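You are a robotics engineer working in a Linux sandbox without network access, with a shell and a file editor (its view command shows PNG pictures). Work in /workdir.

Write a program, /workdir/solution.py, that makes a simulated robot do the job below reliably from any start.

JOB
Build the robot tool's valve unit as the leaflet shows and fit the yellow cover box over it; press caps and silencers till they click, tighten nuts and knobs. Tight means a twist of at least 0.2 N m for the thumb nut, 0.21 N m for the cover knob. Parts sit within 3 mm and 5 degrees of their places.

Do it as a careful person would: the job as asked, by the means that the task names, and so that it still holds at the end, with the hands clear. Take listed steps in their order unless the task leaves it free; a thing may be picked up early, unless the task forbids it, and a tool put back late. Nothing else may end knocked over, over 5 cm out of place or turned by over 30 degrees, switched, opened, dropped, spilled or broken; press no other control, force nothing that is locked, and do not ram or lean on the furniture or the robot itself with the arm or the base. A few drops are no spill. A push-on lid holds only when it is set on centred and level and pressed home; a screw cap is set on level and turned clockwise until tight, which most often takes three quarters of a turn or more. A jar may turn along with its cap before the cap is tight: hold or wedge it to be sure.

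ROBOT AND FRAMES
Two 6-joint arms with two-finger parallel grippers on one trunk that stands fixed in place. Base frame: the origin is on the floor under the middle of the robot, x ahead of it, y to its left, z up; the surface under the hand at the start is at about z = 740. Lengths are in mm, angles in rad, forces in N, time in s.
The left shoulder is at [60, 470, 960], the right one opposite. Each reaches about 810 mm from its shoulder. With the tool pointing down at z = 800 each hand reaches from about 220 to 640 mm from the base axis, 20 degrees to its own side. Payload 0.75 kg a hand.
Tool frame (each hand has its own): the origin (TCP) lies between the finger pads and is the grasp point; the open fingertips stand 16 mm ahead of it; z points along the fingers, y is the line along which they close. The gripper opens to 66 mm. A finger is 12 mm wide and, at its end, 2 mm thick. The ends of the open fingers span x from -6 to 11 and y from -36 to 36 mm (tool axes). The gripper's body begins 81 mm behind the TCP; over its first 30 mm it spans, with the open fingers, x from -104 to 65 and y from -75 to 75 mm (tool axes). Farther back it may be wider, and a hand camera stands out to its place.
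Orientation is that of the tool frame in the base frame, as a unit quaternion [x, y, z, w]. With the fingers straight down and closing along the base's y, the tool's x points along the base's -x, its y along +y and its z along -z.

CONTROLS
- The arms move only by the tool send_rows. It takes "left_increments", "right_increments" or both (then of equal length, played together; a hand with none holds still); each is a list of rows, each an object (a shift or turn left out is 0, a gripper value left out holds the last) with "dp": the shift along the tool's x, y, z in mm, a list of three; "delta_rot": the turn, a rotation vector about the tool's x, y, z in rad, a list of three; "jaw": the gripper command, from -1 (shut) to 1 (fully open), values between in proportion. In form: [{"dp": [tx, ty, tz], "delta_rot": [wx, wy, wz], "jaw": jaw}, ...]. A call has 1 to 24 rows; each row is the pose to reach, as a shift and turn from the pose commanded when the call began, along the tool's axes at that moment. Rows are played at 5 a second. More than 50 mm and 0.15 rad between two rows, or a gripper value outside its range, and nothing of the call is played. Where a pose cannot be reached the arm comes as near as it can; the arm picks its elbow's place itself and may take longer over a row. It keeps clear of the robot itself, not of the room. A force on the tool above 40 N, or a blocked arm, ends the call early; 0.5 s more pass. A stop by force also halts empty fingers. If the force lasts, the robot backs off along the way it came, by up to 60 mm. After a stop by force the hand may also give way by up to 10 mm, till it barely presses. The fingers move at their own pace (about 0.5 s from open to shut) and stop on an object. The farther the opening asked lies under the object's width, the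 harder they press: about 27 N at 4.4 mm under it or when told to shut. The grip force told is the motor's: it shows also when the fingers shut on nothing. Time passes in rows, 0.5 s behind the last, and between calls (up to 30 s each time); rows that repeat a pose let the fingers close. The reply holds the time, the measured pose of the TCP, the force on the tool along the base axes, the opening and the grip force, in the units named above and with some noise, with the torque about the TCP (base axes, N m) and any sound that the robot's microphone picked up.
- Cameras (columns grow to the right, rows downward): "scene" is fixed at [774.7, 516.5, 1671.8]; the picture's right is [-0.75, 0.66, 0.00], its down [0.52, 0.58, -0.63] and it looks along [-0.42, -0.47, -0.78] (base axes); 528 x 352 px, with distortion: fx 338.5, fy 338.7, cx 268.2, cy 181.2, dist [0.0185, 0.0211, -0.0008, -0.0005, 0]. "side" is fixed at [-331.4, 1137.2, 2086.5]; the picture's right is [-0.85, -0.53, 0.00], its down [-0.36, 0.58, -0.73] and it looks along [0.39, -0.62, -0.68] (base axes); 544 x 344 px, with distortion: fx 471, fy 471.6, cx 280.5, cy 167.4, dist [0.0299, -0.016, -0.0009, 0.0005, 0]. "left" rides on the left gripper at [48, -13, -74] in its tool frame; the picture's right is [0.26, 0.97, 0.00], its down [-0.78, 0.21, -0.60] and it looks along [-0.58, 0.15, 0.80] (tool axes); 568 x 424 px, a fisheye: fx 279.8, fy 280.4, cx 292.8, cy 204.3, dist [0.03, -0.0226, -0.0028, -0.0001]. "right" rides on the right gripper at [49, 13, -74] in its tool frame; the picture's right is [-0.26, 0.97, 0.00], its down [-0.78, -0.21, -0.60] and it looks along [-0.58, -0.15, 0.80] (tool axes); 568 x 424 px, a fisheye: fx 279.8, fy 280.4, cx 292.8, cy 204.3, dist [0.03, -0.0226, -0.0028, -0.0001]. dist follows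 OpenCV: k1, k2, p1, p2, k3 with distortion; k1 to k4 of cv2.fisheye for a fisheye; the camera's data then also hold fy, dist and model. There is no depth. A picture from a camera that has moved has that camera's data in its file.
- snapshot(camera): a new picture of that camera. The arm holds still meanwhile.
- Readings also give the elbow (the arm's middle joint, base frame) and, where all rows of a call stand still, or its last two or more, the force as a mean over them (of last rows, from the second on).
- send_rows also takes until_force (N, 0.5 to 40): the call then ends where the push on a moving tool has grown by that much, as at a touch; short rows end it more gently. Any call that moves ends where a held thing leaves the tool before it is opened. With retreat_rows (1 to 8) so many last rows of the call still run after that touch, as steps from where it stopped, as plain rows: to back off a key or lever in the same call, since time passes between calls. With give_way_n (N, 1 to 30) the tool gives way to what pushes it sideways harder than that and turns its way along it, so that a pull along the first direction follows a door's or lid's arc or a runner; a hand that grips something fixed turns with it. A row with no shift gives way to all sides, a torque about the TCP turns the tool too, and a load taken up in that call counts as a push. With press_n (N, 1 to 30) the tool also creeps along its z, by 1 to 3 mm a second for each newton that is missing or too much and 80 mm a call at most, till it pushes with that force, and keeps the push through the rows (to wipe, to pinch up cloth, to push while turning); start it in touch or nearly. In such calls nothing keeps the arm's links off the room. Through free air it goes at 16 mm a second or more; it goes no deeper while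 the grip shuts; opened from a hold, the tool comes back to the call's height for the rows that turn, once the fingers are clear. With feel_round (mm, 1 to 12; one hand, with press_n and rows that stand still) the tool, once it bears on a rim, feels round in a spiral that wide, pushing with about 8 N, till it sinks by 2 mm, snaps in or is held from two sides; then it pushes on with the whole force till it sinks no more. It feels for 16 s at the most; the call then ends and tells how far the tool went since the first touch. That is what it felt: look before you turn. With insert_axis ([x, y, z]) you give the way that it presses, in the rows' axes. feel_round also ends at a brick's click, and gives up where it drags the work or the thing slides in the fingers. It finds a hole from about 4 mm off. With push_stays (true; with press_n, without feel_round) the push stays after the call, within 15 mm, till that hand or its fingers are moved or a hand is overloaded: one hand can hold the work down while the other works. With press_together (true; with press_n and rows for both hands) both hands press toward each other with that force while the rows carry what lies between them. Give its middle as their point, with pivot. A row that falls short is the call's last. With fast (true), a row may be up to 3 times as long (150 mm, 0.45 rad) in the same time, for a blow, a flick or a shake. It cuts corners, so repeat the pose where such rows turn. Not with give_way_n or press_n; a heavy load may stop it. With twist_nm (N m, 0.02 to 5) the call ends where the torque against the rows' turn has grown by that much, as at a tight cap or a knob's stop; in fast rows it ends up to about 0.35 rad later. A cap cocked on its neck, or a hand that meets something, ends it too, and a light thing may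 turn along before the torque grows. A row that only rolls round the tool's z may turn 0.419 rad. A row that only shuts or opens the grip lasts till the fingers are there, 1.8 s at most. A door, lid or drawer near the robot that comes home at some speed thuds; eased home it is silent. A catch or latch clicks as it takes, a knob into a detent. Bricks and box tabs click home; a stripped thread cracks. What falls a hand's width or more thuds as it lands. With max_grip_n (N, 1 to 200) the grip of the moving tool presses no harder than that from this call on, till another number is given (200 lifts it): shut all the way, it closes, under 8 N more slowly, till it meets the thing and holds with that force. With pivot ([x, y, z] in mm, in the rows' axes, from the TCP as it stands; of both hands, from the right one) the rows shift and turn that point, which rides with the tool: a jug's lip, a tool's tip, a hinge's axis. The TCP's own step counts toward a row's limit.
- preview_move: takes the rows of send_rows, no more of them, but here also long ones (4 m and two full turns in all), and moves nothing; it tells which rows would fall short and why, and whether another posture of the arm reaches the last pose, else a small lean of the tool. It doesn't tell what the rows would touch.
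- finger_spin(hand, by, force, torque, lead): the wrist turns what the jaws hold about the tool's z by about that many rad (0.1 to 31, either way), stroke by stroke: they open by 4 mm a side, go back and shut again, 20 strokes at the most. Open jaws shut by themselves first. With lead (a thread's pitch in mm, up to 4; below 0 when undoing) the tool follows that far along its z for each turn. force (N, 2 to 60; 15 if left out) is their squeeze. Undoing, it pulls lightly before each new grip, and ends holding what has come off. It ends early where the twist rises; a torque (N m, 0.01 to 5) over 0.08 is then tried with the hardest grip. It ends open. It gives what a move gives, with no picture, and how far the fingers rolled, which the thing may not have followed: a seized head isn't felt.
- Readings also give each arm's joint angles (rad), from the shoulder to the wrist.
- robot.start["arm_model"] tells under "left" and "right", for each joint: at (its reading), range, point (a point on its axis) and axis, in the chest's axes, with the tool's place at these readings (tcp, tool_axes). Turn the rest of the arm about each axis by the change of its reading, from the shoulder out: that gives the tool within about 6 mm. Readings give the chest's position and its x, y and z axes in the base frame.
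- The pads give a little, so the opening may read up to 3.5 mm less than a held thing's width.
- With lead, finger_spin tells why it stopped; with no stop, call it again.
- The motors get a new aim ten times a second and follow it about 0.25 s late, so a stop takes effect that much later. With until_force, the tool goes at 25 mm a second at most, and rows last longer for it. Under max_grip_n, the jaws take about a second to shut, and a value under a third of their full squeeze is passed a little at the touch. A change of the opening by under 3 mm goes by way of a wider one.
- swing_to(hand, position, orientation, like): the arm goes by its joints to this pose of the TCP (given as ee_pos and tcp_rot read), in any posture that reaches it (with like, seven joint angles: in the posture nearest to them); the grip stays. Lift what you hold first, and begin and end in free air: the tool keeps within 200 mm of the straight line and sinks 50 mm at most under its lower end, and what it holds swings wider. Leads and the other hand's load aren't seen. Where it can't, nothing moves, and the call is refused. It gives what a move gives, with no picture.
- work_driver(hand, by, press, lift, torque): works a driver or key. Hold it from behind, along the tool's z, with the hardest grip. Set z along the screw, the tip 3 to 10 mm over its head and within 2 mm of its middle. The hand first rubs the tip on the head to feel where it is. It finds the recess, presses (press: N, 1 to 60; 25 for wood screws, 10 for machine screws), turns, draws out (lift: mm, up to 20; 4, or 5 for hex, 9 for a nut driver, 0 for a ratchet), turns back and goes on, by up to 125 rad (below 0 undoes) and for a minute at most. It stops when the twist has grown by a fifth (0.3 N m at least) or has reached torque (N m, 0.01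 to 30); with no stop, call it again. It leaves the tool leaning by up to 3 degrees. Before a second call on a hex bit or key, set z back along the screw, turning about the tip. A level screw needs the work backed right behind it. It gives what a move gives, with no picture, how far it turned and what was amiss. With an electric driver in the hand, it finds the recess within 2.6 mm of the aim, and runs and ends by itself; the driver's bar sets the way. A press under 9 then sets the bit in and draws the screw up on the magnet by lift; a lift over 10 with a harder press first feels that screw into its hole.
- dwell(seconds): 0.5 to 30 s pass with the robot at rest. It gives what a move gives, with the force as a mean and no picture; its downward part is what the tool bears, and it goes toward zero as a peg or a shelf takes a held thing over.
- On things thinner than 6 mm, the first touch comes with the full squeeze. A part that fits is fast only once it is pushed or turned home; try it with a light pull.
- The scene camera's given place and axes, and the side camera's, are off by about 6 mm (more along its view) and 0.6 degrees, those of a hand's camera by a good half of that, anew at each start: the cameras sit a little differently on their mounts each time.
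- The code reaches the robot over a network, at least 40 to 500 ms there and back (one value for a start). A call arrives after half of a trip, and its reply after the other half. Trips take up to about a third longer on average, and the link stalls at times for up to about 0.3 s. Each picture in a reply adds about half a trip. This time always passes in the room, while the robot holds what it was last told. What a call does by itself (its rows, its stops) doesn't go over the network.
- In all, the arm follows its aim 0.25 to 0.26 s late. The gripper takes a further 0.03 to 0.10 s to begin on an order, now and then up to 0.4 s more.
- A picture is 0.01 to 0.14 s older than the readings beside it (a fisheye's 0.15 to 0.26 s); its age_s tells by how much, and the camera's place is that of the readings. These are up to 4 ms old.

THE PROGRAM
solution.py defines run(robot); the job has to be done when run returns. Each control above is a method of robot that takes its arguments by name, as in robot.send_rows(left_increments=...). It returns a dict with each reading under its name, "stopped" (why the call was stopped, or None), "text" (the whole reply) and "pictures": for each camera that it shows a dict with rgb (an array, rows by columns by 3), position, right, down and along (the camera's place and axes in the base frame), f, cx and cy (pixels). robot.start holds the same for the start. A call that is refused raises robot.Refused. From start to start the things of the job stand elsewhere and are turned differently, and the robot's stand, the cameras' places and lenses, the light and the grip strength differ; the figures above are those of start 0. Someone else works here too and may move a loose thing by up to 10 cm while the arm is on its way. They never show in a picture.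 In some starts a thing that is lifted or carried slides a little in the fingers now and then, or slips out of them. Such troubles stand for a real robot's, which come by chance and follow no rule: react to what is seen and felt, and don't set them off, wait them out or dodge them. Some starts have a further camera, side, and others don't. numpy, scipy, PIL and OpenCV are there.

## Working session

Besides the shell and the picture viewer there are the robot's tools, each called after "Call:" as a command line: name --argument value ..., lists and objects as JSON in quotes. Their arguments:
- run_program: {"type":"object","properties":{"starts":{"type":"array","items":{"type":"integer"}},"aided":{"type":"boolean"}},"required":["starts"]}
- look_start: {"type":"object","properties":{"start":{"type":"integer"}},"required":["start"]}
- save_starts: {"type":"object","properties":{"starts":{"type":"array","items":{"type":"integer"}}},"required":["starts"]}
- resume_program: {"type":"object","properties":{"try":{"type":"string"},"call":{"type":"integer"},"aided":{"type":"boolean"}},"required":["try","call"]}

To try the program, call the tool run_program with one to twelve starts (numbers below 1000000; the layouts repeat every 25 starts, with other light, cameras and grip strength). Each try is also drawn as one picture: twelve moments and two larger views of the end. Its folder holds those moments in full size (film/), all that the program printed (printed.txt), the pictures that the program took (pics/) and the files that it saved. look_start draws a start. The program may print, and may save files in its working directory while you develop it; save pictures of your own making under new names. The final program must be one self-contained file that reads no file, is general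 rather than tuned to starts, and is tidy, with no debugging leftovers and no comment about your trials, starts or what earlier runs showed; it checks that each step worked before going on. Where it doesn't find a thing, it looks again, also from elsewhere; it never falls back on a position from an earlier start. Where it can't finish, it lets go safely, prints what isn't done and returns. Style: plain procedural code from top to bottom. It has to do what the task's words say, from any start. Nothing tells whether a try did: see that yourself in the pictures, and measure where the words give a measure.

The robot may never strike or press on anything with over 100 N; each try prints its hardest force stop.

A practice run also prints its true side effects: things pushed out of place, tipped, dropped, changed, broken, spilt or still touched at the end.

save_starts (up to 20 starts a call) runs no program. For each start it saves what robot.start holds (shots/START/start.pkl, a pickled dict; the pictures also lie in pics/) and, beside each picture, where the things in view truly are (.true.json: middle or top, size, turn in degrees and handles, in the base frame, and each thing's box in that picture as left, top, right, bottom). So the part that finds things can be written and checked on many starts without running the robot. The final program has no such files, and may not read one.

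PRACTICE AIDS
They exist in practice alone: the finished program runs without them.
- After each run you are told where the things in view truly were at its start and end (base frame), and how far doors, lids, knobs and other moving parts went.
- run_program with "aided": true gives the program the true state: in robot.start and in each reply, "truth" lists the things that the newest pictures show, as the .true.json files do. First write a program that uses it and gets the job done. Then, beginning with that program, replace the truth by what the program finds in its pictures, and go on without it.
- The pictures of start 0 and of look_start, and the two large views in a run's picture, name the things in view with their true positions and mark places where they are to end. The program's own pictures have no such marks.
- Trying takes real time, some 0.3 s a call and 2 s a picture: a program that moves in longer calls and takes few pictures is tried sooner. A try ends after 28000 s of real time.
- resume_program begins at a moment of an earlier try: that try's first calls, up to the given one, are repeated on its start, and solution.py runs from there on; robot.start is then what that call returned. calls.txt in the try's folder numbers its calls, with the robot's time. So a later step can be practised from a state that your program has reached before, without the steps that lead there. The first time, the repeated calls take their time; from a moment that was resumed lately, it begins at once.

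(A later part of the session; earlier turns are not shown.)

```bash
cd /workdir && cat src/i_handle.py
```

```text
# ------------------------------------------------------------------ seeing from close by

def fit_part(job, view, part, prior, reach, frame):
    around = [own_fingers(job, view)] + scene_of(job, part)
    found = fit_roughly(view, part["kind"]["model"], frame, around, part["kind"]["middle"], prior, reach)
    say("   fit", part["kind"]["name"], "%.2f" % found["share"], found["count"], gaps(inverse(prior["frame"]) @ found["pose"] @ inverse(frame) @ prior["frame"]) / UNITS, np.sqrt(np.diag(found["doubt"])) / UNITS)  # DEV
    trace_fit(view, part["kind"]["model"], found["pose"], around)  # DEV
    return found


def sight_part(job, view, part):
    """Measures a loose part anew; returns whether it is there."""
    kind, prior = part["kind"], resting_leeway(part, 6, 1.2, 6 * DEG)
    starts = [part["pose"] @ spin(Z, turn * DEG) for turn in ((0, 18, -18, 36) if kind is KNOB else (0,))]
    found = max((fit_part(job, view, part, prior, reach, start) for start in starts for reach in (6, 24)), key=lambda each: each["share"])
    say("   fit", kind["name"], "%.2f" % found["share"], "best")  # DEV
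    expect(job, view, scene_of(job, part))
    backing = support([view], kind["model"], found["pose"])
    say("   support %.2f" % (backing["total"] / (backing["area"] + 1)), backing["area"])  # DEV
    if found["share"] < 0.28 or backing["total"] < 0.3 * backing["area"]:
        return False
    part["pose"] = found["pose"]
    return True


def sight_held(job, view, arm):
    """Measures how a part sits in the hand, in a picture of either hand's camera."""
    part, own = arm["held"], view["hand"] == arm["hand"]
    tool = own_fingers(job, view)[1] if own else tool_of(arm)
    prior = leeway(tool @ pose(PAD), (1.0, 0.7, 1.2) if own else 3, np.array([1.2, 3, 1.2]) * DEG)
    found = fit_part(job, view, part, prior, 12, tool @ part["as_taken"])
    if found["share"] < 0.6 or found["strayed"] > 4:
        prior = leeway(tool @ pose(PAD), (5, 1.0, 5) if own else 6, np.array([2, 12, 2]) * DEG)
        slid = fit_part(job, view, part, prior, 36, tool @ part["as_taken"])
        if slid["share"] > found["share"] + 0.05:
            found, part["as_taken"] = slid, inverse(tool) @ slid["pose"]
    if found["share"] > 0.4:
        part["in_hand"] = inverse(tool) @ found["pose"]
    part["pose"] = tool @ part["in_hand"]


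def fixture_shift(job, view):
    """By what this very picture shows the fixture to be off."""
    around = [own_fingers(job, view)] + scene_of(job)[1:]
    prior = leeway(pose(view["pose"][:3, 3]), 2.5, 0.3 * DEG)
    found = fit_roughly(view, FIXTURE, job["fixture"], around, (0, 0, DECK), prior, 12)
    say("   fixture", "%.2f" % found["share"], found["count"], gaps(inverse(prior["frame"]) @ found["pose"] @ inverse(job["fixture"]) @ prior["frame"]) / UNITS, np.sqrt(np.diag(found["doubt"])) / UNITS)  # DEV
    trace_fit(view, FIXTURE, found["pose"], around)  # DEV
    return found["pose"] @ inverse(job["fixture"]) if found["share"] > 0.45 and found["count"] > 60 else np.eye(4)


def sits_right(job, view, part):
    """Whether a part that was let go is in its place; where it is not, notes its pose."""
    shift = fixture_shift(job, view)
    seat = shift @ part["pose"]
    prior = leeway(pose(carry(seat, part["kind"]["middle"])), 4, 5 * DEG)
    found = fit_part(job, view, part, prior, 24, seat)
    off = gaps(inverse(prior["frame"]) @ found["pose"] @ inverse(seat) @ prior["frame"])
    sure = np.maximum(abs(off) - np.sqrt(np.diag(found["doubt"])), 0)
    if found["share"] > 0.45 and length(sure[:3]) < 2.5 and length(sure[3:5] if part["kind"]["round"] else sure[3:]) < 4 * DEG:
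        return True
    part["pose"] = inverse(shift) @ found["pose"]
    return False


# ------------------------------------------------------------------ taking a part

def come_down(job, arm, goal, height, tolerance, opening=None):
    """Down to a height above a pose, again and again till it is right above it."""
    end = shifted(goal, Z * height)
    for _ in range(5):
        top = shifted(end, Z * max((tool_of(arm) - end)[2, 3], 4))
        play(job, arm, straight(tool_of(arm), top, 10) + [top] * 2 + straight(top, end, 10), opening)
        if length((tool_of(arm) - end)[:2, 3]) < tolerance and abs((tool_of(arm) - end)[2, 3]) < 2:
            break


def lower(job, arm, goal, pace, push):
    """Straight down from right above the goal, to end there with a push."""
    path = straight(shifted(goal, Z * (tool_of(arm) - goal)[2, 3]), goal, pace)
    play(job, arm, path + [goal] * 2, push=[0] * len(path) + [push] * 2)


def rise(job, arm, height):
    goal = within_reach(arm, shifted(tool_of(arm), Z * height), 0.01)
    play(job, arm, straight(tool_of(arm), goal, 12))


def let_go(job, arm, opening, height):
    arm["held"] = None
    set_fingers(job, arm, opening)
    rise(job, arm, height)


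def forget(job, part):
    job["parts"] = [each for each in job["parts"] if each is not part]


def fitted(job, kind):
    return [part for part in job["parts"] if part["kind"] is kind and part["placed"]]


def viewpoint(arm, kind, frame, tool):
    """The pose above a grip from which the camera sees the whole part."""
    behind = carry(inverse(tool) @ frame, kind["corners"])[:, 0].max()
    hover = shifted(tool, Z * rise_for(kind, frame, tool))
    return within_reach(arm, shifted(hover, (unit(tool[:3, 0] * (1, 1, 0)) + Z) * max(behind - 45, 0)), 0.02)


def pick(job, move):
    """Takes a part; returns whether the hand holds it.

    A part that does not show where it was is struck from the job, unless a search has just confirmed it there: glare can hide it.
    """
    arm, part = move["arm"], move["part"]
    kind, planned, confirmed = part["kind"], part["pose"], part.pop("confirmed", False)
    if not travel(job, arm, viewpoint(arm, kind, planned, planned @ move["grip"]), OPEN):
        return False
    if not sight_part(job, look(job, arm), part) and not confirmed:
        forget(job, part)
        return False
    change = gaps(inverse(planned) @ part["pose"])
    tool = part["pose"] @ move["grip"]
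    if length(change[:3]) > 9 or length(change[3:]) > 12 * DEG or slack(dict(arm, held=part), tool) < -0.005:
        return False
    come_down(job, arm, tool, rise_for(kind, part["pose"], tool) - 14, 1.6, move["opening"])
    play(job, arm, straight(shifted(tool, Z * (tool_of(arm) - tool)[2, 3]), tool, 7))
    if length((tool_of(arm) - tool)[:3, 3]) > 1.8:
        play(job, arm, [tool], push=0)
    off = gaps(pose(-PAD) @ inverse(tool_of(arm)) @ tool @ pose(PAD))
    set_fingers(job, arm, 0)
    if not -4.5 < arm["width"] - move["width"] < 3:
        let_go(job, arm, move["opening"], 45)
        forget(job, part)
        return False
    in_hand = pose(PAD + off[:3] * (1, 0, 1), Y * off[4]) @ pose(-PAD) @ inverse(move["grip"])
    arm["held"] = part
    part.update(in_hand=in_hand, as_taken=in_hand, width=arm["width"])
    rise(job, arm, 30)
    return True


# ------------------------------------------------------------------ fitting a part

PROBES = ((0, 0), (0, 0), (1.2, 1.2), (-1.2, -1.2), (1.2, -1.2), (-1.2, 1.2))


def height_over(arm, seat):
    return (tool_of(arm) @ arm["held"]["in_hand"] - seat)[2, 3]


def aim_at_seat(job, move, eye):
    """Looks at the held part and the fixture; returns the seat as that picture shows it."""
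    view = look(job, eye)
    sight_held(job, view, move["arm"])
    return fixture_shift(job, view) @ move["seat"]


def rub_in(job, arm, seat, goal, radii):
    """Rubs the held part round on what it has stuck on, in a widening spiral, for it to drop in."""
    centre = shifted(goal, Z * ((tool_of(arm) - goal)[2, 3] - 2))
    path = [shifted(turned(centre, Z * 0.4 * DEG * radius * np.sin(1.5 * k), seat[:3, 3]), radius * np.array([np.cos(0.6 * k), np.sin(0.6 * k), 0]))
            for k, radius in enumerate(np.linspace(*radii, 21))]
    play(job, arm, path + [centre] * 2, push=3)


def push_in(job, arm, seat, goal):
    """Lowers the held part from right above its seat all the way; returns whether it got there, or clicked if it should."""
    kind = arm["held"]["kind"]
    if not job["clicked"]:
        lower(job, arm, shifted(goal, Z * (kind["entry"] - 6) * (kind["entry"] > 12)), 3, 4)
    say("   left", (tool_of(arm) - goal)[:3, 3])  # DEV
    for radii in ((1, 3), (3, 5)):
        if not job["clicked"] and kind["entry"] + 4 > height_over(arm, seat) > kind["entry"] - 3:
            rub_in(job, arm, seat, goal, radii)
            say("   left", (tool_of(arm) - goal)[:3, 3])  # DEV
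    if not job["clicked"] and 2 < height_over(arm, seat) < kind["entry"] - 2.5:
        lower(job, arm, goal, 5, 4)
        say("   left", (tool_of(arm) - goal)[:3, 3])  # DEV
    if kind["fixing"] == "set":
        return height_over(arm, seat) < 3
    for force in (12, 22):
        if not job["clicked"] and height_over(arm, seat) < kind["entry"] - 2.5:
            play(job, arm, [goal] * 3, push=force)
            say("   left", (tool_of(arm) - goal)[:3, 3])  # DEV
    play(job, arm, [tool_of(arm)], push=4)
    return job["clicked"]


def seat_part(job, move):
    """Brings the held part into its seat, aiming anew where it sticks; returns whether it went in."""
    arm, part = move["arm"], move["part"]
    kind, job["clicked"] = part["kind"], False
    for probe in PROBES:
        above = shifted(move["seat"] @ inverse(part["in_hand"]), Z * (kind["entry"] + 11))
        if play(job, arm, straight(tool_of(arm), above, 8))["short"]:
            return False
        seat = aim_at_seat(job, move, arm)
        goal = shifted(seat @ inverse(part["in_hand"]), (*probe, 0))
        if slack(arm, np.array([goal, shifted(goal, Z * kind["entry"])])).min() < 0:
            return False
        come_down(job, arm, goal, kind["entry"] + 2.5, 1.0)
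        if start_thread(job, move, seat, goal) if kind["fixing"] == "screw" else push_in(job, arm, seat, goal):
            return True
    return False


# ------------------------------------------------------------------ screwing

TWIST = 0.27  # N m
LAST_STROKES = 1.2  # rad; longer ones would roll the fingers off a tight nut


def is_fast(job, arm):
    """Whether what the fingers hold withstands a light pull: the force grows, and the hand hardly rises."""
    start = tool_of(arm)
    reply = play(job, arm, [shifted(start, Z * 3)] * 3, push=-9)
    pull = -reply[arm["hand"] + "_contact_force"][2]
    say("   pulled up by %.1f" % (tool_of(arm) - start)[2, 3], "with %.0f" % pull)  # DEV
    return arm["width"] > 5 and (bool(reply["stopped"]) or pull - (tool_of(arm) - start)[2, 3] > 6)


def stroke(job, arm, start, axis, angle):
    """Turns the hand clockwise about a screw's axis; returns how far it got and whether the screw withstood it.

    It does where the twist stops the hand, or where the fingers, at their hardest grip, roll along it.
    """
    angles = np.linspace(0, angle, int(angle / 0.12) + 2)
    path = [turned(start, -Z * each, axis) for each in angles]
    off, width = tool_of(arm) - start, arm["width"]
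    twisted = "torque grew" in play(job, arm, path[1:], push=3, twist_nm=TWIST)["text"]
    reached = np.argmin([length(turn_of(inverse(step) @ tool_of(arm))) for step in path])
    rolled = length((tool_of(arm) - path[reached] - off)[:2, 3])
    say("   rolled %.1f" % rolled, "narrower %.1f" % (width - arm["width"]), twisted)  # DEV
    return angles[reached], twisted or rolled > 3.3 * max(angle, 1) or arm["width"] < width - 2.5


def turn_back(job, arm, start, axis, angle):
    angles = np.linspace(angle, 0, int(angle / 0.36) + 2)
    play(job, arm, [shifted(turned(start, -Z * each, axis), Z * 4) for each in angles], fast=True)


def start_thread(job, move, seat, goal):
    """Sets the held part on its post and gives it a first turn; returns whether it has taken the thread."""
    arm, part, axis = move["arm"], move["part"], seat[:3, 3]
    lower(job, arm, shifted(goal, Z * (part["kind"]["entry"] - 3)), 3, 4)
    say("   left", (tool_of(arm) - goal)[:3, 3])  # DEV
    height = height_over(arm, seat)
    start = shifted(seat @ inverse(part["in_hand"]), Z * height)
    arm["held"] = None  # the fingers may roll on a part that is fast
    angle, _ = stroke(job, arm, start, axis, move["stroke"])
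    if not is_fast(job, arm):
        arm["held"] = part
        set_fingers(job, arm, 0)
        turn_back(job, arm, shifted(start, Z * 4), axis, angle)
        return False
    part.update(move=dict(move, seat=seat), top=min(height, part["kind"]["entry"]), angle=angle,
                sunk=part["kind"]["thread"][1] * angle / (2 * np.pi), tight=False)
    play(job, arm, [tool_of(arm)], push=0)
    return True


def screw_down(job, part):
    """Screws a started part on by strokes till it has twice withstood the hand.

    The first nut stops short of that, since one tight nut alone would lever the bar up.
    """
    move, (depth, pitch) = part["move"], part["kind"]["thread"]
    arm, axis, stops, missed = move["arm"], move["seat"][:3, 3], 0, 0
    limit = depth - 0.8 if part["kind"] is NUT and len(fitted(job, NUT)) == 1 else max(part["sunk"], depth) + 1.8
    while stops < 2 and missed < 3 and part["sunk"] < limit - 0.05:
        start = shifted(move["seat"] @ move["grip"], Z * (part["top"] - min(part["sunk"], depth) - 1.5 * missed))
        set_fingers(job, arm, move["release"])
        turn_back(job, arm, start, axis, part["angle"])
        come_down(job, arm, start, 0, 1.5)
        set_fingers(job, arm, 0)
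        if abs(arm["width"] - part["width"]) > 3.5:
            part["angle"], missed = 0, missed + 1
            continue
        loose = (min(limit, depth - 0.45) - part["sunk"]) / pitch * 2 * np.pi
        part["angle"], withstood = stroke(job, arm, start, axis, min(move["stroke"], max(loose, LAST_STROKES)))
        early = part["sunk"] < depth - 0.7
        part["sunk"] += max(pitch * part["angle"] / (2 * np.pi), 0.5 if withstood and early else 0.04)
        stops += withstood and not early
        say("   stroke %.2f" % part["angle"], withstood, "sunk %.1f" % part["sunk"], "height %.1f" % (tool_of(arm) - move["seat"] @ move["grip"])[2, 3])  # DEV
    part["tight"] = stops == 2 or stops == 1 and part["sunk"] > depth + 1


def tighten(job, part):
    """Goes back to a part that sits on its thread and tightens it; returns whether it is tight."""
    move = part["move"]
    if travel(job, move["arm"], shifted(move["seat"] @ move["grip"], Z * 35), move["release"]):
        come_down(job, move["arm"], move["seat"] @ move["grip"], 18, 2)
        part["angle"] = 0
        screw_down(job, part)
        let_go(job, move["arm"], move["release"], 35)
    return part["tight"]


# ------------------------------------------------------------------ the cover

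def watch(job, arm):
    """Brings the free hand's camera to where it sees the fixture under the cover; returns whether it got there."""
    eye, middle = job[other_hand(arm["hand"])], carry(job["fixture"], (12, 0, 70))
    goals = np.array([aimed_at(eye, middle, distance, bearing(eye, middle) + yaw * DEG, tilt * DEG, 0.35)
                      for yaw in (0, 15, -15, 30, -30, 50, -50) for tilt in (45, 35, 55) for distance in (340, 380, 300, 430)])
    goals = goals[slack(eye, goals) > 0.08]
    goals = goals[hand_room(eye, heights_for(job, eye), goals, OPEN) == MARGINS[-1]]
    return any(travel(job, eye, goal, OPEN) for goal in goals[:4])


def seat_cover(job, move):
    """Lowers the cover over the unit as the other hand's camera shows them; returns whether it got there."""
    arm, part = move["arm"], move["part"]
    sight_held(job, look(job, arm), arm)
    eye = job[other_hand(arm["hand"])] if watch(job, arm) else arm
    for probe in PROBES:
        for _ in range(5):
            seat = aim_at_seat(job, move, eye)
            miss = (carry(part["pose"], COVER["corners"]) - carry(seat, COVER["corners"]))[:, :2]
            say("   miss %.1f" % abs(miss).max(), "height %.1f" % height_over(arm, seat))  # DEV
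            goal = shifted(seat @ inverse(part["in_hand"]), (*probe, 0))
            settled = height_over(arm, seat) < 30 and abs(miss).max() < 2.5
            come_down(job, arm, goal, 21, 0.7)
            if settled:
                break
        lower(job, arm, goal, 3, 5)
        seat = aim_at_seat(job, move, eye)
        gap = (carry(part["pose"], COVER["corners"]) - carry(seat, COVER["corners"]))[:, 2].max()
        say("   height %.1f" % height_over(arm, seat), "gap %.1f" % gap)  # DEV
        if gap < 2.2:
            return True
        rise(job, arm, 26 - height_over(arm, seat))
    return False


# ------------------------------------------------------------------ whole moves, and what may go wrong in them

def put(job, move):
    """Sets the held part down where the move ends; returns whether the hand is rid of it."""
    arm, part = move["arm"], move["part"]
    kind, goal = part["kind"], move["seat"] @ inverse(part["in_hand"])
    if not np.isfinite(move["cost"]) or not travel(job, arm, shifted(goal, Z * (kind["approach"] if move["final"] else 26))):
        return False
    if move["final"]:
        part["placed"] = seat_cover(job, move) if kind is COVER else seat_part(job, move)
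        if not part["placed"]:
            rise(job, arm, kind["approach"] - height_over(arm, move["seat"]))
            return False
        if kind["fixing"] == "screw":
            screw_down(job, part)
    else:
        sight_held(job, look(job, arm), arm)
        goal = move["seat"] @ inverse(part["in_hand"])
        come_down(job, arm, goal, 5, 3)
        lower(job, arm, goal, 3, 4)
    part.update(pose=move["seat"], uneven=perched(kind, move["seat"]))
    let_go(job, arm, move["release"], rise_for(kind, part["pose"], goal))
    if move["final"] and kind["fixing"] == "click":
        part["placed"] = job["clicked"]
    if move["final"] and kind["fixing"] == "set":
        eye = job[other_hand(arm["hand"])]
        part["placed"] = sits_right(job, look(job, eye if kind is COVER and not eye["parked"] else arm), part)
    return True


def put_back(job, move):
    """Takes whatever the fingers still hold, however it hangs, back to where it came from, and lowers it till it touches."""
    arm, taken = move["arm"], move["origin"] @ move["grip"]
    move["part"]["width"] = 0
    set_fingers(job, arm, 0)
    move["part"]["width"] = arm["width"]
    if arm["width"] > 3:
        travel(job, arm, within_reach(arm, shifted(taken, Z * 60)))
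        play(job, arm, straight(tool_of(arm), shifted(tool_of(arm), Z * (taken - tool_of(arm))[2, 3]), 5), until_force=12)
        arm["held"] = None
        set_fingers(job, arm, move["opening"])


def accept_seated(job, part, seat):
    """Counts a part that is found in its seat as fitted; one that is found on its post is screwed down."""
    kind, place = part["kind"], job["fixture"] @ seat
    off = max(inverse(place) @ part["pose"] @ kind["turns"], key=np.trace)
    askew = angle_between(off[:3, 2], Z) if kind["round"] else length(turn_of(off))
    if kind["fixing"] != "screw":
        part["placed"] = length(off[:3, 3]) < 2 and askew < 3 * DEG
    elif length(off[:2, 3]) < 2.5 and off[2, 3] < kind["entry"] + 2 and askew < 8 * DEG:
        move = plan_move(job, part, seat, regrips=False)
        part.update(move=move, width=move["width"], top=kind["entry"], sunk=max(kind["entry"] - off[2, 3] - 2, 0),
                    tight=False, placed=np.isfinite(move["cost"]))
        if part["placed"]:
            tighten(job, part)
    if part["placed"]:
        part["pose"] = place


def search(job, kind, seat, place=None):
    """Looks for a missing part round the place where it was last, and then all over the table."""
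    say("   LOST", kind["name"], place)  # DEV
    part = None if place is None else find_fallen(job, views_round(job, place, 330), kind, job["fixture"] @ seat)
    for turn in (0.4, -0.3):
        part = part or find_fallen(job, survey_again(job, turn), kind, job["fixture"] @ seat)
    if part:
        part["confirmed"] = place is not None and length(middle_of(part) - place) < 5
        accept_seated(job, part, seat)


def make_move(job, move, seat):
    """Takes a part and sets it down; where it does not go in, it is set aside, and where it is lost, it is looked for."""
    arm, part = move["arm"], move["part"]
    trace_move(move)  # DEV
    with contextlib.suppress(Slipped):
        if pick(job, move) and not put(job, move):
            say("   set aside")  # DEV
            put(job, plan_move(job, part, seat, aside=True))
    if arm["held"]:
        say("   SLIPPED or stuck")  # DEV
        with contextlib.suppress(Slipped):
            put_back(job, move)
        part["pose"] = tool_of(arm) @ part["in_hand"]
        let_go(job, arm, arm["opening"], 60)
        forget(job, part)
    if not any(each is part for each in job["parts"]):
        search(job, part["kind"], seat, np.append(middle_of(part)[:2], TABLE_Z + part["kind"]["middle"][2]))


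def install(job, kind, seat):
    """Brings a part of a kind to a seat, by way of the table where it needs a new grip; returns whether it is fitted."""
    count, looked_again = len(fitted(job, kind)), False
    for _ in range(12):
        move = best_move(job, kind, seat)
        if move:
            make_move(job, move, seat)
        elif looked_again:
            return False
        else:
            looked_again = True
            for part in [part for part in job["parts"] if part["kind"] is kind and not part["placed"]]:
                forget(job, part)
                search(job, kind, seat, middle_of(part))
            if missing(job, kind):
                search(job, kind, seat)
        if len(fitted(job, kind)) > count:
            return True
    return False
```

```bash
cd /workdir && cat src/j_run.py src/b_things.py
```

```text
# ------------------------------------------------------------------ the job

def explore(job):
    """Calibrates the arms and finds everything on the table; returns whether both hands have seen the fixture."""
    views = []
    for hand in HANDS:
        views += calibration_tour(job, job[hand]) + survey_tour(job, job[hand])
    if min(len(job[hand]["sights"]) for hand in HANDS) < 3:
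        views += survey_again(job, 0.4)
    if min(len(job[hand]["sights"]) for hand in HANDS) < 3:
        return False
    find_fittings(job, placed_anew(job, views))
    for kinds in FAMILIES:
        find_parts(job, views, kinds)
    for kind in STEPS:
        for _ in range(missing(job, kind)):
            search(job, kind, kind["seats"][0])
    trace_parts(job)  # DEV
    return True


def clear_way(job, kind):
    """Sets later parts aside where this step would leave them out of reach, trying again where a move fails."""
    cleared = []
    for _ in range(8):
        move = clearing_move(job, kind, cleared)
        if move is None:
            break
        make_move(job, move, move["part"]["kind"]["seats"][0])
        if move["part"]["pose"] is move["seat"]:
            cleared.append(move["part"])


def do_step(job, kind):
    """Fits all parts of a kind; returns whether they are in their seats, and tight if they should be."""
    clear_way(job, kind)
    for seat in kind["seats"][len(fitted(job, kind)):]:
        checkpoint(job)  # DEV
        if not install(job, kind, seat):
            return False
    return kind["fixing"] != "screw" or all(part["tight"] or tighten(job, part) or tighten(job, part) for part in fitted(job, kind))


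def run(robot):
    guess = guess_fixture(robot.start["pictures"].values())
    fixture = pose((*guess[:2], TABLE_Z))
    job = dict(robot=robot, fixture_guess=guess, fixture=fixture, parts=[], clicked=False, others=[(ROBOT_BASE, np.eye(4)), (UNEXPLORED, fixture)],
               **{hand: new_arm(robot.start, hand) for hand in HANDS})
    left = list(STEPS)
    try:
        if explore(job):
            while left and do_step(job, left[0]):
                left.pop(0)
        for hand in HANDS:
            travel(job, job[hand], PARKED[hand], OPEN)
    except robot.Refused as refusal:
        print("The robot refused a move:", refusal)
    print("Not done: " + ", ".join(kind["name"] for kind in left) if left else "The valve unit is built and covered.")

def fingers(width):
    """The two fingers in the tool frame, at an opening."""
    model = []
    for side in (1, -1):
        corners = [(-1.8, 0.3, 16), (8.2, 0.3, 16), (-1.8, 2.1, 16), (8.2, 2.1, 16),
                   (19.9, 4.4, -42), (19.9, 27, -42), (-27.4, 7.3, -57), (-27.4, 24, -57)]
        near, far = side * (width / 2 + 4), side * (width / 2 + 26)
        model += [solid([(x, side * (y + width / 2), z) for x, y, z in corners], BLACK, creased=False),
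                  lathe([(12, near), (12, far)], BLACK, (20, 0, -53), -X * np.pi / 2, sides=10, edged=False),
                  box((-29, 26), (near, far), (-85, -55), BLACK, edged=False)]
    return model


def hand_points(opening):
    """Points all over the hand in the tool frame; its body is taken a little larger than it is."""
    tips = fingers(opening)[::3]
    body = [box((-34, 32), (-79, 79), (-104, -77), BLACK), box((-38, 38), (-40, 40), (-235, -104), BLACK),
            box((-108, -38), (-38, 38), (-150, -101), BLACK), box((32, 67), (-28, 28), (-102, -72), BLACK),
            box((-31, 34), (-opening / 2 - 29, opening / 2 + 29), (-77, -42), BLACK)]
    return np.concatenate([piece["points"] for piece in tips] + [skin(tips, 4.5)["points"], skin(body, 8)["points"]]
                          + [piece["points"][::3] for piece in body])


def fixture_model():
    """The base with the manifold, from the middle of its foot; the hoses are on the -x side."""
    model = [box((-102.1, 101.8), (-134.5, 134.5), (1, 11.3), NAVY),
             box((-53.8, 83.5), (-109.3, 109.3), (11.3, 28.4), METAL),
             box((-35.4, 66.1), (-86.7, 86.7), (28.4, DECK), BLUE)]
    for side in (1, -1):
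        model += [hole(3.75, (x, side * y, DECK)) for x in (-16.6, 15.4) for y in (16, 48)]
        model += [hole(4.3, (50.3, side * 32, DECK)),
                  lathe([(2.9, DECK), (2.9, 91.4), (1.9, 92.4)], METAL, (-16.6, side * 76, 0), sides=10),
                  lathe([(3.8, 28.4), (3.8, 126.8), (2.8, 127.8)], METAL, (42.4, side * 95, 0), sides=10)]
        model += [lathe([(5.2, 11.3), (5.2, 13.6)], WHITE, (x, side * 126.4, 0), sides=10) for x in (-91.7, 92.9)]
    for y in (-24, 0, 24):
        model += [lathe([(3.7, -89), (3.7, -50)], RED, (0, y, 38.6), Y * np.pi / 2, sides=8),
                  lathe([(5, -50), (5, -35.4)], BRASS, (0, y, 38.6), Y * np.pi / 2, sides=6, edged=False)]
    return model


def block_model(paint):
    body = [box((-26.5, 26.5), (-10.65, 10.65), (8.7, 35.5), paint)]
    return body + [lathe([(2, 0), (3, 1.5), (3, 8.7)], BRASS, (x, 0, 0), sides=10) for x in (-16, 16)]


def valve_model():
    return (block_model(METAL) + [box((-26.5, -20.9), (y - 0.04, y + 0.04), (12.6, 31.8), BLACK, mark=True) for y in (-10.65, 10.65)]
            + [box((-26.54, -26.46), (-10.65, 10.65), (12.6, 31.8), BLACK, mark=True), hole(4, (-26.8, 0, 22), BLUE, Y * np.pi / 2),
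               lathe([(4.3, 35.5), (4.3, 66.7), (2.9, 68.1)], METAL, (STEM, 0, 0), sides=16)])


def knob_model():
    flanks = ((-17, 14.2), (-6, 15.5), (6, 15.5), (17, 14.2))
    rim = [(r * np.cos((lobe + a) * DEG), r * np.sin((lobe + a) * DEG), z)
           for lobe in range(0, 360, 72) for a, r in flanks for z in (7, 18.4)]
    return [solid(rim, BLACK), lathe([(7, 0), (7, 7)], BLACK, edged=False), hole(4.2, (0, 0, 18.4)), hole(4.2, (0, 0, 0))]


def cover_model():
    model = [rounded((-74.6, 74.6), (-114.7, 114.7), (0, 108.4), 4, YELLOW),
             box((-74.65, -74.55), (-41.5, 41.5), (0, 39.5), OTHER, mark=True),
             box((-60.6, -43.3), (-39.7, 39.7), (108.38, 108.42), BLACK, mark=True),
             lathe([(5.45, -42), (5.45, 42)], BLACK, (0, 0, 142.5), X * np.pi / 2, sides=10)]
    for side in (1, -1):
        model += [hole(5.2, (30.3, side * 95, 108.4)), lathe([(5.45, 108.4), (5.45, 134.5)], BLACK, (0, side * 50, 0), sides=10)]
    return model


DECK, STEM = 48.0, 13.2
FIXTURE = fixture_model()
RACK = ([box((-40.4, 40.4), (-131, 131), (0, 11.8), WHITE)] + [hole(4, (0, y, 11.8)) for y in (-70, -110)]
        + [hole(3.4, (x, y, 11.8)) for x in (-16, 16) for y in (-29.8, 14.3, 58.4, 102.5)])
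BAR_REST = [box((-19, 19), (y - 6, y + 6), (-12, 0.5), METAL) for y in (-51, 51)] + [box((-9, 9), (-45, 45), (-12, -9), WHITE)]
LEAFLET = [solid([(x, y, z) for y in (-210, 210) for x, z in ((0, 0), (138, 283), (240, 0))], WHITE)]
UNEXPLORED = [box((-260, 520), (-700, 700), (0, 152), OTHER),
              solid([(x, y, z) for y in (-350, 310) for x, z in ((215, 0), (353, 290), (540, 290), (540, 0))], OTHER)]
UPPER_LIMB, LOWER_LIMB = [box((-55, 115), (-55, 55), (0, 350), OTHER)], [box((-55, 55), (-55, 55), (-40, 345), OTHER)]
WHOLE_HAND = [box((-50, 75), (-85, 85), (-240, 20), OTHER), box((-115, -50), (-45, 45), (-160, -90), OTHER)]
ROBOT_BASE = ([box((-200, 180), (-690, 690), (770, 830), BLACK)]
              + [lathe([(95, 830), (60, 1000)], BLACK, (60, y, 0), sides=8) for y in (-470, 470)])

PAD, SCREW_PAD, HANDLE_PAD = np.array([(3.0, 0, 11), (0, 0, 11), (2, 0, 3)])
TILTS = (0, 8, 16, 24, 30, 35, 40, 45, 50, 55, 60, 65, 75, 90, 105, 120, 130, 135, 140, 160, 180)


def grips(points, width, yaws=(0,), cost=0.0, most=65, pad=PAD, roll=(0, 0, 0), fits=True):
    """Ways to hold a part: the pads' middle on one of the points, the best first, at all tilts about the closing line.

    roll turns them all (a rotation vector in degrees). A grip that fits will do for the seat; the others only move the part about.
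    """
    tilts = sorted({sign * tilt for tilt in TILTS for sign in (1, -1) if tilt <= most})
    return [dict(tool=pose(point, np.radians(roll)) @ tool_pose((0, 0, 0), yaw * DEG, tilt * DEG) @ pose(-pad),
                 width=width, cost=cost + 0.5 * rank, fits=fits)
            for rank, point in enumerate(points) for yaw in yaws for tilt in tilts]


def overturned_grips(height, width, yaws=(0,)):
    """Grips from the side and from below, which turn a part back that lies upside down."""
    return [grip for grip in grips([(0, 0, height)], width, yaws, 0.5, 180, fits=False) if grip["tool"][2, 2] > -0.3]


def askew_grips(height, width):
    """Grips with the closing line aslant, for a round part that no level grip gets at."""
    return [grip for roll in (-22, -12, 12, 22) for grip in grips([(0, 0, height)], width, cost=1, most=50, roll=roll * X, fits=False)]


def handle_grips():
    """Grips on the cover's handle, from all sides from which the open hand clears the box."""
    planes = cover_model()[0]["planes"]
    every = [grip for roll in range(-42, 43, 14) for grip in grips([(0, 0, 142.5)], 11, (90, 270), pad=HANDLE_PAD, roll=roll * Y)]
    return [grip for grip in every if (carry(grip["tool"], hand_points(27)) @ planes[:, :3].T + planes[:, 3]).max(1).min() > 4]


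def kind(name, model, alike, holds, seats, entry, fixing="set", falls=(), tumbles=(), raised=0, weight=0, thread=None):
    """A kind of part.

    alike: how often it looks the same in a full turn. entry: how far above its seat it first touches.
    falls: the turns, in degrees, by which it may lie fallen over; tumbles: further ones after a drop.
    raised: the height of its own stand. weight: in N, where it is enough to bend the arm.
    thread: how deep it screws down, and its pitch.
    """
    corners = np.concatenate([piece["corners"] for piece in model])
    lying = [shifted(fallen, Z * (0.3 - carry(fallen, corners)[:, 2].min())) for fallen in (pose(turn=turn * DEG) for turn in (*falls, *tumbles))]
    return dict(name=name, model=model, turns=turns_round(alike),
                round=alike > 2, grips=holds, seats=[pose(seat) for seat in seats], entry=entry, fixing=fixing,
                approach=1.1 * entry + 22, weight=weight, thread=thread,
                rests=[pose(Z * raised)] * (raised > 0) + [np.eye(4)] + lying[:len(falls)], lying=lying,
                corners=corners, middle=(corners.min(0) + corners.max(0)) / 2,
                skin=skin(model, np.ptp(corners, axis=0).max() ** 0.7 / 3.6))


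VALVE_TOP = DECK + 28
STEMS = [(STEM - 0.6, y) for y in (48, 16, -48)]
SILENCER = kind(
    "silencer",
    [lathe([(2.2, 0), (3.4, 2), (3.4, 10.5)], BRASS, sides=12), lathe([(8.85, 10.5), (8.85, 14.8)], BRASS),
     lathe([(7.7, 14.8), (6.9, 36), (5.9, 37)], ORANGE)],
    24, grips([(0, 0, 24), (0, 0, 29)], 15, most=120) + overturned_grips(21, 15)
    + grips([(0, 0, 18.5)], 37, (0, 180), 3, 0, roll=90 * X, fits=False),
    [(50.3, y, DECK - 10) for y in (32, -32)], 10, "click", [95 * Y], [180 * Y])
VALVE = kind(
    "valve", valve_model(),
    1, grips([(0, 0, 30), (-12, 0, 30), (12, 0, 30)], 22, (0, 180)) + grips([(0, 0, 27), (0, 0, 31)], 54, (90, 270), 0.2, 120)
    + grips([(STEM, 0, 54)], 8.6, range(0, 360, 30), 2, fits=False)
    + [grip for roll in (90, -90) for grip in grips([(-3, 0, 22)], 27, (0, 180), 1.5, roll=roll * X, fits=False)],
    [(-0.6, y, DECK - 8) for y in (48, 16, -48)], 8, falls=[90 * X, -90 * X, 70 * X, -70 * X], tumbles=[turn * Y for turn in (90, -90, 46, -46, -138)])
BLOCK = kind(
    "blanking block", block_model(GREEN),
    2, grips([(0, 0, 30), (-12, 0, 30), (12, 0, 30)], 22) + grips([(0, 0, 27), (0, 0, 31)], 54, (90,), 0.2, 120)
    + overturned_grips(20, 54, (90,)),
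    [(-0.6, -16, DECK - 8)], 8, falls=[90 * X], tumbles=[90 * Y, 46 * Y, 180 * Y])
BAR = kind(
    "clamp bar", [box((-8.85, 8.85), (-85.6, 85.6), (0.8, 8), BLACK)] + [hole(3.55, (0, y, 8)) for y in (-76, 76)],
    2, grips([(0, y, 7) for y in (0, -16, 16)], 18, (90,), most=45), [(-16.6, 0, VALVE_TOP)], 92.4 - VALVE_TOP, raised=12)
NUT = kind(
    "thumb nut",
    [lathe([(12.3, 5), (12.1, 15)], BRASS, sides=24), lathe([(6, 0), (6, 5)], BRASS, edged=False),
     hole(3.2, (0, 0, 15)), hole(3.2, (0, 0, 0))],
    24, grips([(0, 0, 9), (0, 0, 11)], 26, pad=SCREW_PAD) + askew_grips(11, 26) + overturned_grips(6.5, 26),
    [(-16.6, y, VALVE_TOP + 8) for y in (76, -76)], 92.4 - VALVE_TOP - 8, "screw", tumbles=[90 * Y, 45 * Y, 180 * Y], thread=(6.1, 1.0))
COIL = kind(
    "coil",
    [lathe([(12.8, 0), (12.8, 24)], BLACK, sides=24), lathe([(12.9, 7.4), (12.9, 16)], MIRROR, sides=24),
     hole(4.65, (0, 0, 24)), hole(4.65, (0, 0, 0))],
    24, grips([(0, 0, 15), (0, 0, 19)], 26, most=120) + grips([(0, 0, 12)], 24, (0, 180), 2, 0, roll=90 * X, fits=False),
    [(x, y, VALVE_TOP) for x, y in STEMS], 32, falls=[90 * Y])
CAP = kind(
    "cap", [lathe([(8.7, 0), (8.7, 10.5), (6.9, 12)], RED), hole(4.6, (0, 0, 0), BORE)],
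    24, grips([(0, 0, 8), (0, 0, 10)], 18) + overturned_grips(3.5, 18),
    [(x, y, VALVE_TOP + 24) for x, y in STEMS], 8, "click", tumbles=[90 * Y, 180 * Y])
COVER = kind(
    "cover", cover_model(), 1, handle_grips(), [(11.7, 0, 12)], 116, weight=5)
KNOB = kind(
    "knob", knob_model(),
    5, grips([(0, 0, 10.5), (0, 0, 13)], 29, pad=SCREW_PAD) + askew_grips(14, 29) + overturned_grips(9, 29),
    [(42.4, y, 120.5) for y in (95, -95)], 7.3, "screw", tumbles=[90 * Y, 44 * Y, 180 * Y], thread=(7.6, 1.25))
STEPS = (SILENCER, VALVE, BLOCK, BAR, NUT, COIL, CAP, COVER, KNOB)
NAMES = [each["name"] for each in STEPS]
```

```bash
cd /workdir && cat dev/rf.py; cat src/z_dev.py; cat dev/ed.py; cat dev/build_with.sh; cat dev/dry.py; tail -30 runs/038_start742/trace.txt | cut -c1-220; tail -30 runs/038_start729/trace.txt | cut -c1-220
```

```text
# re-run the finding on a run's survey pictures
import sys,os,pickle,glob,time; sys.path.insert(0,'/workdir'); sys.path.insert(0,'/workdir/dev'); os.chdir('/workdir/tmp')
import solution as S
from solution import *
np.set_printoptions(precision=2,suppress=True,linewidth=200)
def load_view(run,n,job):
    d=pickle.load(open(f'/workdir/runs/{run}/v/{n:03d}.pkl','rb')); arm=job[d['hand']]
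    v=make_view(d['picture'],tool_of(arm,d['joints'])@mount_of(arm),table_span(job),d['job'][d['hand']]['table'])
    v.update(joints=d['joints'],hand=d['hand'],width=d['width'],other_joints=d['job'][other_hand(d['hand'])]['joints'],k=n); return v
def load(run):
    f=min(glob.glob(f'/workdir/runs/{run}/c/*.pkl'),key=lambda p:int(p.split('/')[-1][:-4]))
    job=unstrip(pickle.load(open(f,'rb'))); views=[load_view(run,n,job) for n in range(job['npic']+1)]
    return job,views
def crops(views,p,R=30,K=3,most=12):
    from cam import tile
    ims=[]
    for v in views:
        u=project(v,np.array(p,float))
        if in_picture(v,u,0):
            im=cv2.getRectSubPix(v['rgb'],(2*R,2*R),tuple(u.tolist())); im=cv2.resize((255*(im/255.)**.75).astype(np.uint8),None,fx=K,fy=K,interpolation=cv2.INTER_CUBIC)
            cv2.putText(im,str(v['k']),(4,16),0,.55,(255,255,0),2); ims.append(im)
    return ims[:most]
import os,pickle,time,sys
_log=None; UNITS=np.array([1,1,1,DEG,DEG,DEG]); _t0=time.time()
def say(*a):
    global _log
    if _log is None: _log=open('trace.txt','w'); np.set_printoptions(precision=2,suppress=True,linewidth=200)
    print(*a,file=_log,flush=True)
def extra(r):
    keys=('time_s','left_','right_','chest','left joints','right joints','stops so far')
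    return ' | '.join(l for l in r['text'].split('\n') if l.strip() and not l.startswith(keys) and l!=r['stopped'])
def trace_call(job,arm,reply,options,rows):
    job['calls']=job.get('calls',0)+1; h=arm['hand']; T=tool_of(arm); goal=arm.get('goal',T)
    names=[sys._getframe(k).f_code.co_name for k in (4,3,2)]
    say('  #%d t=%.0f %s'%(job['calls'],reply['time_s'],h[0]),'%2d'%rows,'/'.join(n for n in names if n not in('play','go'))[-24:],T[:3,3].round(1),'off',(T[:3,3]-goal[:3,3]).round(1),'%.1f deg'%(length(turn_of(inverse(goal)@T))/DEG),'F',np.round(reply[h+'_contact_force']),'Tz',reply[h+'_wrist_torque'][2],'w',reply[h+'_width'],'g',reply[h+'_finger_force'],options or '',reply['stopped'] or '',extra(reply))
    job.setdefault('log',[]).append((job['calls'],h,arm['joints'],arm['command'],joints_for(arm,goal),arm.get('side'),reply[h+'_contact_force'],reply[h+'_wrist_torque']))
def trace_picture(job,arm,picture,view):
    job['calls']=job.get('calls',0)+1; n=job['npic']=job.get('npic',-1)+1; view['n']=n
    os.makedirs('v',exist_ok=True)
    pickle.dump(dict(picture=picture,joints=view['joints'],hand=arm['hand'],width=arm['width'],pose=view['pose'],job=strip(job,('sights','log'))),open('v/%03d.pkl'%n,'wb'))
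    say('  #%d picture %d %s'%(job['calls'],n,arm['hand']))
MODELS=dict(ROBOT_BASE=ROBOT_BASE,RACK=RACK,LEAFLET=LEAFLET,BAR_REST=BAR_REST,UNEXPLORED=UNEXPLORED)
def strip(x,drop=()):
    if isinstance(x,dict): return {k:(v['name'] if k=='kind' else [([n for n in MODELS if MODELS[n] is m][0],f) for m,f in v] if k=='others' else strip(v,drop)) for k,v in x.items() if k not in('robot','model','edges','view','views','tries','move')+drop}
    if isinstance(x,list): return [strip(v,drop) for v in x]
    return x
def unstrip(j,robot=None):
    j['robot']=robot; j['others']=[(MODELS[n],f) for n,f in j['others']]
    for p in j['parts']: p['kind']=[k for k in STEPS if k['name']==p['kind']][0]; p.setdefault('uneven',False)
    for h in HANDS:
        if j[h]['held']: j[h]['held']=[p for p in j['parts'] if np.allclose(p['pose'],j[h]['held']['pose'])][0]
    return j
def checkpoint(job):
    os.makedirs('c',exist_ok=True); pickle.dump(strip(job),open('c/%d.pkl'%job['calls'],'wb'))
    say('CHECKPOINT',job['calls'],'cpu %.0f real %.0f'%(time.process_time(),time.time()-_t0))
def trace_move(m):
    p=m['part']; g=m['grip']
    say('== plan',p['kind']['name'],m['arm']['hand'],'cost %.1f'%m['cost'],'final' if m['final'] else 'REGRIP','w',m['width'],'tilt %.0f>%.0f'%tuple(angle_between((F@g)[:3,2],-Z)/DEG for F in(p['pose'],m['seat'])),p['pose'][:3,3].round(),m['seat'][:3,3].round(),m['opening'],m['release'],'stroke %.0f'%(m['stroke']/DEG))
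def trace_parts(job):
    say('fixture',job['fixture'][:2,3],turn_of(job['fixture'])[2]/DEG)
    U=np.r_[[DEG]*6,1,1,1,[DEG]*3,1,1,1,DEG,DEG]
    for h in HANDS: say(h,job[h]['errors']/U)
    for p in job['parts']: say('part %-15s'%p['kind']['name'],carry(p['pose'],p['kind']['middle']).round(1),'yaw %.0f'%(np.arctan2(p['pose'][1,0],p['pose'][0,0])/DEG),'LYING' if p['pose'][2,2]<.9 else '','mean %.2f area %.0f'%(p['total']/p['area'],p['area']),p['rivals'])
    say('parts',len(job['parts']))
def trace_fit(view,model,frame,around):
    if 'n' not in view: return
    if 'im' not in view: view['im']=view['rgb'].copy()
    e=outline(view,model,frame,around,3.0)
    for u in np.round(project(view,carry(frame,e['points']))).astype(int): view['im'][u[1],u[0]]=(255,0,255)
    cv2.imwrite('v/%03d.png'%view['n'],view['im'][:,:,::-1])
TRUE_NAMES={'air valve':VALVE,'exhaust silencer':SILENCER,'blanking block':BLOCK,'clamp bar':BAR,'thumb nut':NUT,'solenoid coil':COIL,'coil cap':CAP,'yellow cover':COVER,'cover knob':KNOB}
def truth_parts(th):
    out=[]
    for t in th:
        k=TRUE_NAMES[t['name']]; F=pose((*t['centre'][:2],740),Z*(t['yaw']+90)*DEG)
        out.append(dict(kind=k,pose=F@(k['rests'][0] if t['tilt']<30 else k['rests'][-1]),placed=False,uneven=False,truth=t))
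    return out
def resume(robot,run,call):
    job=unstrip(pickle.load(open('/workdir/runs/%s/c/%d.pkl'%(run,call),'rb')),robot); job['log']=[]
    for h in HANDS:
        if int(run[:3])<18: job[h]['unsure']=20
    return job
def sub(f,a,b):
    p='/workdir/src/'+f; s=open(p).read()
    assert s.count(a)==1,(f,s.count(a),a[:60]); open(p,'w').write(s.replace(a,b))
def func(f,name,new):
    import re
    p='/workdir/src/'+f; s=open(p).read()
    m=re.search(r'^def %s\(.*?(?=^\n\n\S|\Z)'%name,s,re.S|re.M); assert m,name
    open(p,'w').write(s[:m.start()]+new.strip('\n')+'\n'+s[m.end():])
#!/bin/bash
cd /workdir; python dev/build.py; cat $1 >> solution.py
import sys,os,pickle,time,numpy as np
sys.path.insert(0,'/workdir'); os.chdir('/workdir/tmp')
import solution as S
from solution import *
ONLY=os.environ.get('ONLY'); out=[]
def play(job,arm,path,opening=None,push=None,**o):
    s=S.slack(arm,np.array(path)).min()
    if s<-0.02: out.append('OOR%.2f:%s'%(s,sys._getframe(1).f_code.co_name))
    j=S.joints_for(arm,np.array(path))
    if arm['held'] and arm['held']['kind'] is COVER:
        t=max(angle_between((p@arm['held']['in_hand'])[:3,2],Z) for p in path)/DEG
        if t>8: out.append('swing%.0f'%t)
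        job['elbow']=min(job.get('elbow',9),j[:,2].min())
    arm['joints']=arm['command']=np.clip(j[-1],JOINT_LOW,JOINT_HIGH)
    if opening is not None: arm['opening']=arm['width']=opening
    return dict(short=False,stopped=None,text='snap')
def set_fingers(job,arm,o): arm['opening']=o; arm['width']=o or job['mv']['width']
def sight_held(job,view,arm): arm['held']['pose']=tool_of(arm)@arm['held']['in_hand']
def trace_move(m):
    m['arm']['_']=0; JOB['mv']=m; p=m['part']; g=m['grip']
    out.append('| %s%s %s%.0f>%.0f%s(%.1f)'%(p['kind']['name'][-4:],'L' if p['pose'][2,2]<.9 else '',m['arm']['hand'][0],angle_between((p['pose']@g)[:3,2],-Z)/DEG,angle_between((m['seat']@g)[:3,2],-Z)/DEG,('s%.0f'%(m['stroke']/DEG) if m['stroke'] else '') if m['final'] else '@%d,%d'%tuple(m['seat'][:2,3]),m['cost']))
def say(*a):
    if 'no route' in str(a[0]): out.append('NOROUTE:'+sys._getframe(2).f_code.co_name)
def screw_down(job,part): part['tight']=True
for k,v in dict(play=play,set_fingers=set_fingers,sight_held=sight_held,trace_move=trace_move,say=say,screw_down=screw_down,look=lambda *a:None,sight_part=lambda *a:True,fixture_shift=lambda *a:np.eye(4),sits_right=lambda *a:True,start_thread=lambda *a:True,push_in=lambda *a:True,checkpoint=lambda j:0).items(): setattr(S,k,v)
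def load(s):
    global JOB
    JOB=job=unstrip(pickle.load(open(f'found_{s}.pkl','rb')))
    for h in HANDS: job[h].update(parked=True,joints=joints_for(job[h],PARKED[h]),held=None,width=66,opening=66)
    job['clicked']=True; return job
if __name__=='__main__':
  for s in map(int,sys.argv[1:]):
    job=load(s); t0=time.time(); out.clear()
    for k in STEPS:
        if ONLY and not any(o in k['name'] for o in ONLY.split(',')):
            for p,seat in zip([p for p in job['parts'] if p['kind'] is k],k['seats']):
                if STEPS.index(k)<max(i for i,q in enumerate(STEPS) if any(o in q['name'] for o in ONLY.split(','))): p.update(pose=job['fixture']@seat,placed=True)
            continue
        if not ONLY or k is COVER:
            S.clear_way(job,k)
        for seat in k['seats']:
            if not S.install(job,k,seat): out.append('FAILED '+k['name'])
    txt=' '.join(out).split('| ')
    if not ONLY: txt=[t for t in txt if any(c in t for c in('@','NO','OOR','FAIL','swing')) or t and float(t.split('(')[1].split(')')[0])>5]
    print(s,job['fixture'][:2,3].round(),'| '.join(txt),'elbow %.2f'%job.get('elbow',0),'%.0fs'%(time.time()-t0),flush=True)
  #79 picture 27 left
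  #80 t=170 l  9 <genexpr>/travel [417.7 473.7 990.1] off [ 0.6  0.7 -0.3] 0.3 deg F [-10.  -1.  -4.] Tz 0.03 w 66.4 g 0.0   
  #81 picture 28 left
  #82 t=174 l 16 <genexpr>/travel [421.1 360.  990.5] off [-0.9 -0.2  0.1] 0.3 deg F [-10.   4.  -3.] Tz -0.04 w 66.4 g 0.1   
  #83 picture 29 left
   rough [439.   419.28 750.89] mean 2.6 945.0
  #84 t=177 l  9 <genexpr>/travel [429.5 421.8 835.6] off [1.6 0.9 0.6] 0.5 deg F [ 3. -1.  5.] Tz -0.06 w 66.4 g 0.0   
  #85 picture 30 left
  #86 t=181 l 11 <genexpr>/travel [460.4 390.3 825.3] off [-0.9 -0.1 -2.3] 0.6 deg F [-13.   5.   2.] Tz 0.0 w 66.4 g 0.0   
  #87 picture 31 left
  #88 t=185 l 17 <genexpr>/travel [448.4 427.3 834.6] off [-0.3  0.4 -0.3] 0.4 deg F [15. -0. -4.] Tz 0.01 w 66.4 g 0.1   
  #89 picture 32 left
   close [439.94 419.9  748.55] tilt 95 mean 3.1 share 0.80 False
   LOST silencer [439.94 419.9  748.55]
  #90 t=189 l  9 <genexpr>/travel [360.4 417.3 981. ] off [0.2 0.1 0.6] 0.5 deg F [11. -2.  0.] Tz -0.01 w 66.4 g 0.1   
  #91 picture 33 left
  #92 t=192 l  9 <genexpr>/travel [381.  473.8 980.4] off [-0.6 -0.6 -0. ] 0.3 deg F [-8. -2. -2.] Tz -0.02 w 66.4 g 0.1   
  #93 picture 34 left
  #94 t=196 l 16 <genexpr>/travel [385.5 361.5 980.5] off [ 0.1 -0.   0. ] 0.2 deg F [-9.  4. -4.] Tz -0.02 w 66.4 g 0.1   
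  #95 picture 35 left
   rough [441.21 420.71 748.3 ] mean 2.7 909.0
  #96 t=200 l  9 <genexpr>/travel [430.  423.2 833.2] off [-0.1  0.9  0.7] 0.4 deg F [ 3. -1.  5.] Tz -0.05 w 66.4 g 0.1   
  #97 picture 36 left
  #98 t=203 l 11 <genexpr>/travel [462.4 391.  823.1] off [-1.2 -1.  -1.9] 0.4 deg F [-12.   4.   3.] Tz -0.02 w 66.4 g 0.1   
  #99 picture 37 left
  #100 t=208 l 17 <genexpr>/travel [450.9 428.8 831.6] off [-0.   0.4 -0.7] 0.3 deg F [12. -1. -4.] Tz -0.06 w 66.4 g 0.0   
  #101 picture 38 left
   close [440.18 420.02 748.55] tilt 95 mean 3.0 share 0.80 False
  #102 t=211 l 10 run/travel [ 290.   500.5 1011.5] off [-0.   0.5  1.5] 0.0 deg F [8. 1. 2.] Tz 0.04 w 66.4 g 0.1   
  #103 t=213 r  2 run/travel [ 290.3 -500.1 1010.6] off [ 0.3 -0.1  0.6] 0.2 deg F [-7.  0. -2.] Tz 0.01 w 65.9 g 0.0   
  #170 picture 42 left
  #171 t=365 l  9 <genexpr>/travel [650.6 356.6 945.5] off [0.5 3.  0.6] 0.5 deg F [1. 0. 4.] Tz -0.02 w 65.8 g 0.0   
  #172 picture 43 left
  #173 t=370 l 20 <genexpr>/travel [569.2 110.7 946.9] off [-3.7 -5.2  2.1] 0.9 deg F [-16.  16.  -3.] Tz -0.19 w 65.8 g 0.1   
  #174 picture 44 left
   rough [671.62 133.36 751.26] mean 1.8 4743.0
  #175 t=375 l 11 <genexpr>/travel [632.8 158.5 861. ] off [4.1 4.4 4.7] 0.8 deg F [-8.  4.  3.] Tz 0.01 w 65.8 g 0.1   
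  #176 picture 45 left
  #177 t=378 l 10 <genexpr>/travel [646.5 204.9 834.7] off [-2.4  1.9 -5.7] 0.8 deg F [-7.  1.  4.] Tz -0.03 w 65.8 g 0.1   
  #178 picture 46 left
  #179 t=384 l 24 <genexpr>/travel [564.8  94.8 870.9] off [-1.1 -1.2 -0.2] 0.1 deg F [-6.  7.  2.] Tz -0.07 w 65.8 g 0.1   
  #180 picture 47 left
   close [672.34 133.52 750.69] tilt 90 mean 2.2 share 0.84 False
   LOST valve [672.34 133.52 750.69]
  #181 t=390 l  9 <genexpr>/travel [556.6 183.2 960.5] off [ 1.   0.4 -0.8] 0.2 deg F [ 17. -10.   1.] Tz 0.01 w 65.8 g 0.1   
  #182 picture 48 left
  #183 t=394 l 10 <genexpr>/travel [625.4 251.5 963.8] off [0.7 0.7 2.5] 0.5 deg F [-9.  2. -1.] Tz 0.09 w 65.8 g 0.0   
  #184 picture 49 left
  #185 t=399 l 19 <genexpr>/travel [502.9  68.8 919.9] off [-3.9 -3.  -1.6] 0.9 deg F [  8. -10.  -3.] Tz 0.03 w 65.8 g 0.1   
  #186 picture 50 left
   rough [655.61 143.81 777.16] mean 1.2 4563.0
  #187 t=403 l 10 <genexpr>/travel [616.2 169.5 885.8] off [3.5 5.  3.6] 0.9 deg F [-15.   7.  -0.] Tz 0.01 w 65.8 g 0.1   
  #188 picture 51 left
  #189 t=406 l 10 <genexpr>/travel [633.1 214.3 865.6] off [ 0.4  0.9 -0.7] 0.5 deg F [-7.  1.  3.] Tz 0.05 w 65.8 g 0.1   
  #190 picture 52 left
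  #191 t=412 l 22 <genexpr>/travel [584.3 117.5 867.3] off [-1.8 -3.3  1.1] 0.4 deg F [-2.  2.  3.] Tz 0.09 w 65.8 g 0.0   
  #192 picture 53 left
   close [672.6  133.58 750.69] tilt 90 mean 2.2 share 0.84 False
  #193 t=420 l 22 run/travel [ 290.7  502.  1008.8] off [ 0.7  2.  -1.2] 0.4 deg F [8. 0. 2.] Tz 0.01 w 65.8 g 0.1   
  #194 t=421 r  2 run/travel [ 292.2 -500.6 1009.7] off [ 2.2 -0.6 -0.3] 0.2 deg F [-6.  1. -3.] Tz 0.02 w 64.3 g 0.1   
```

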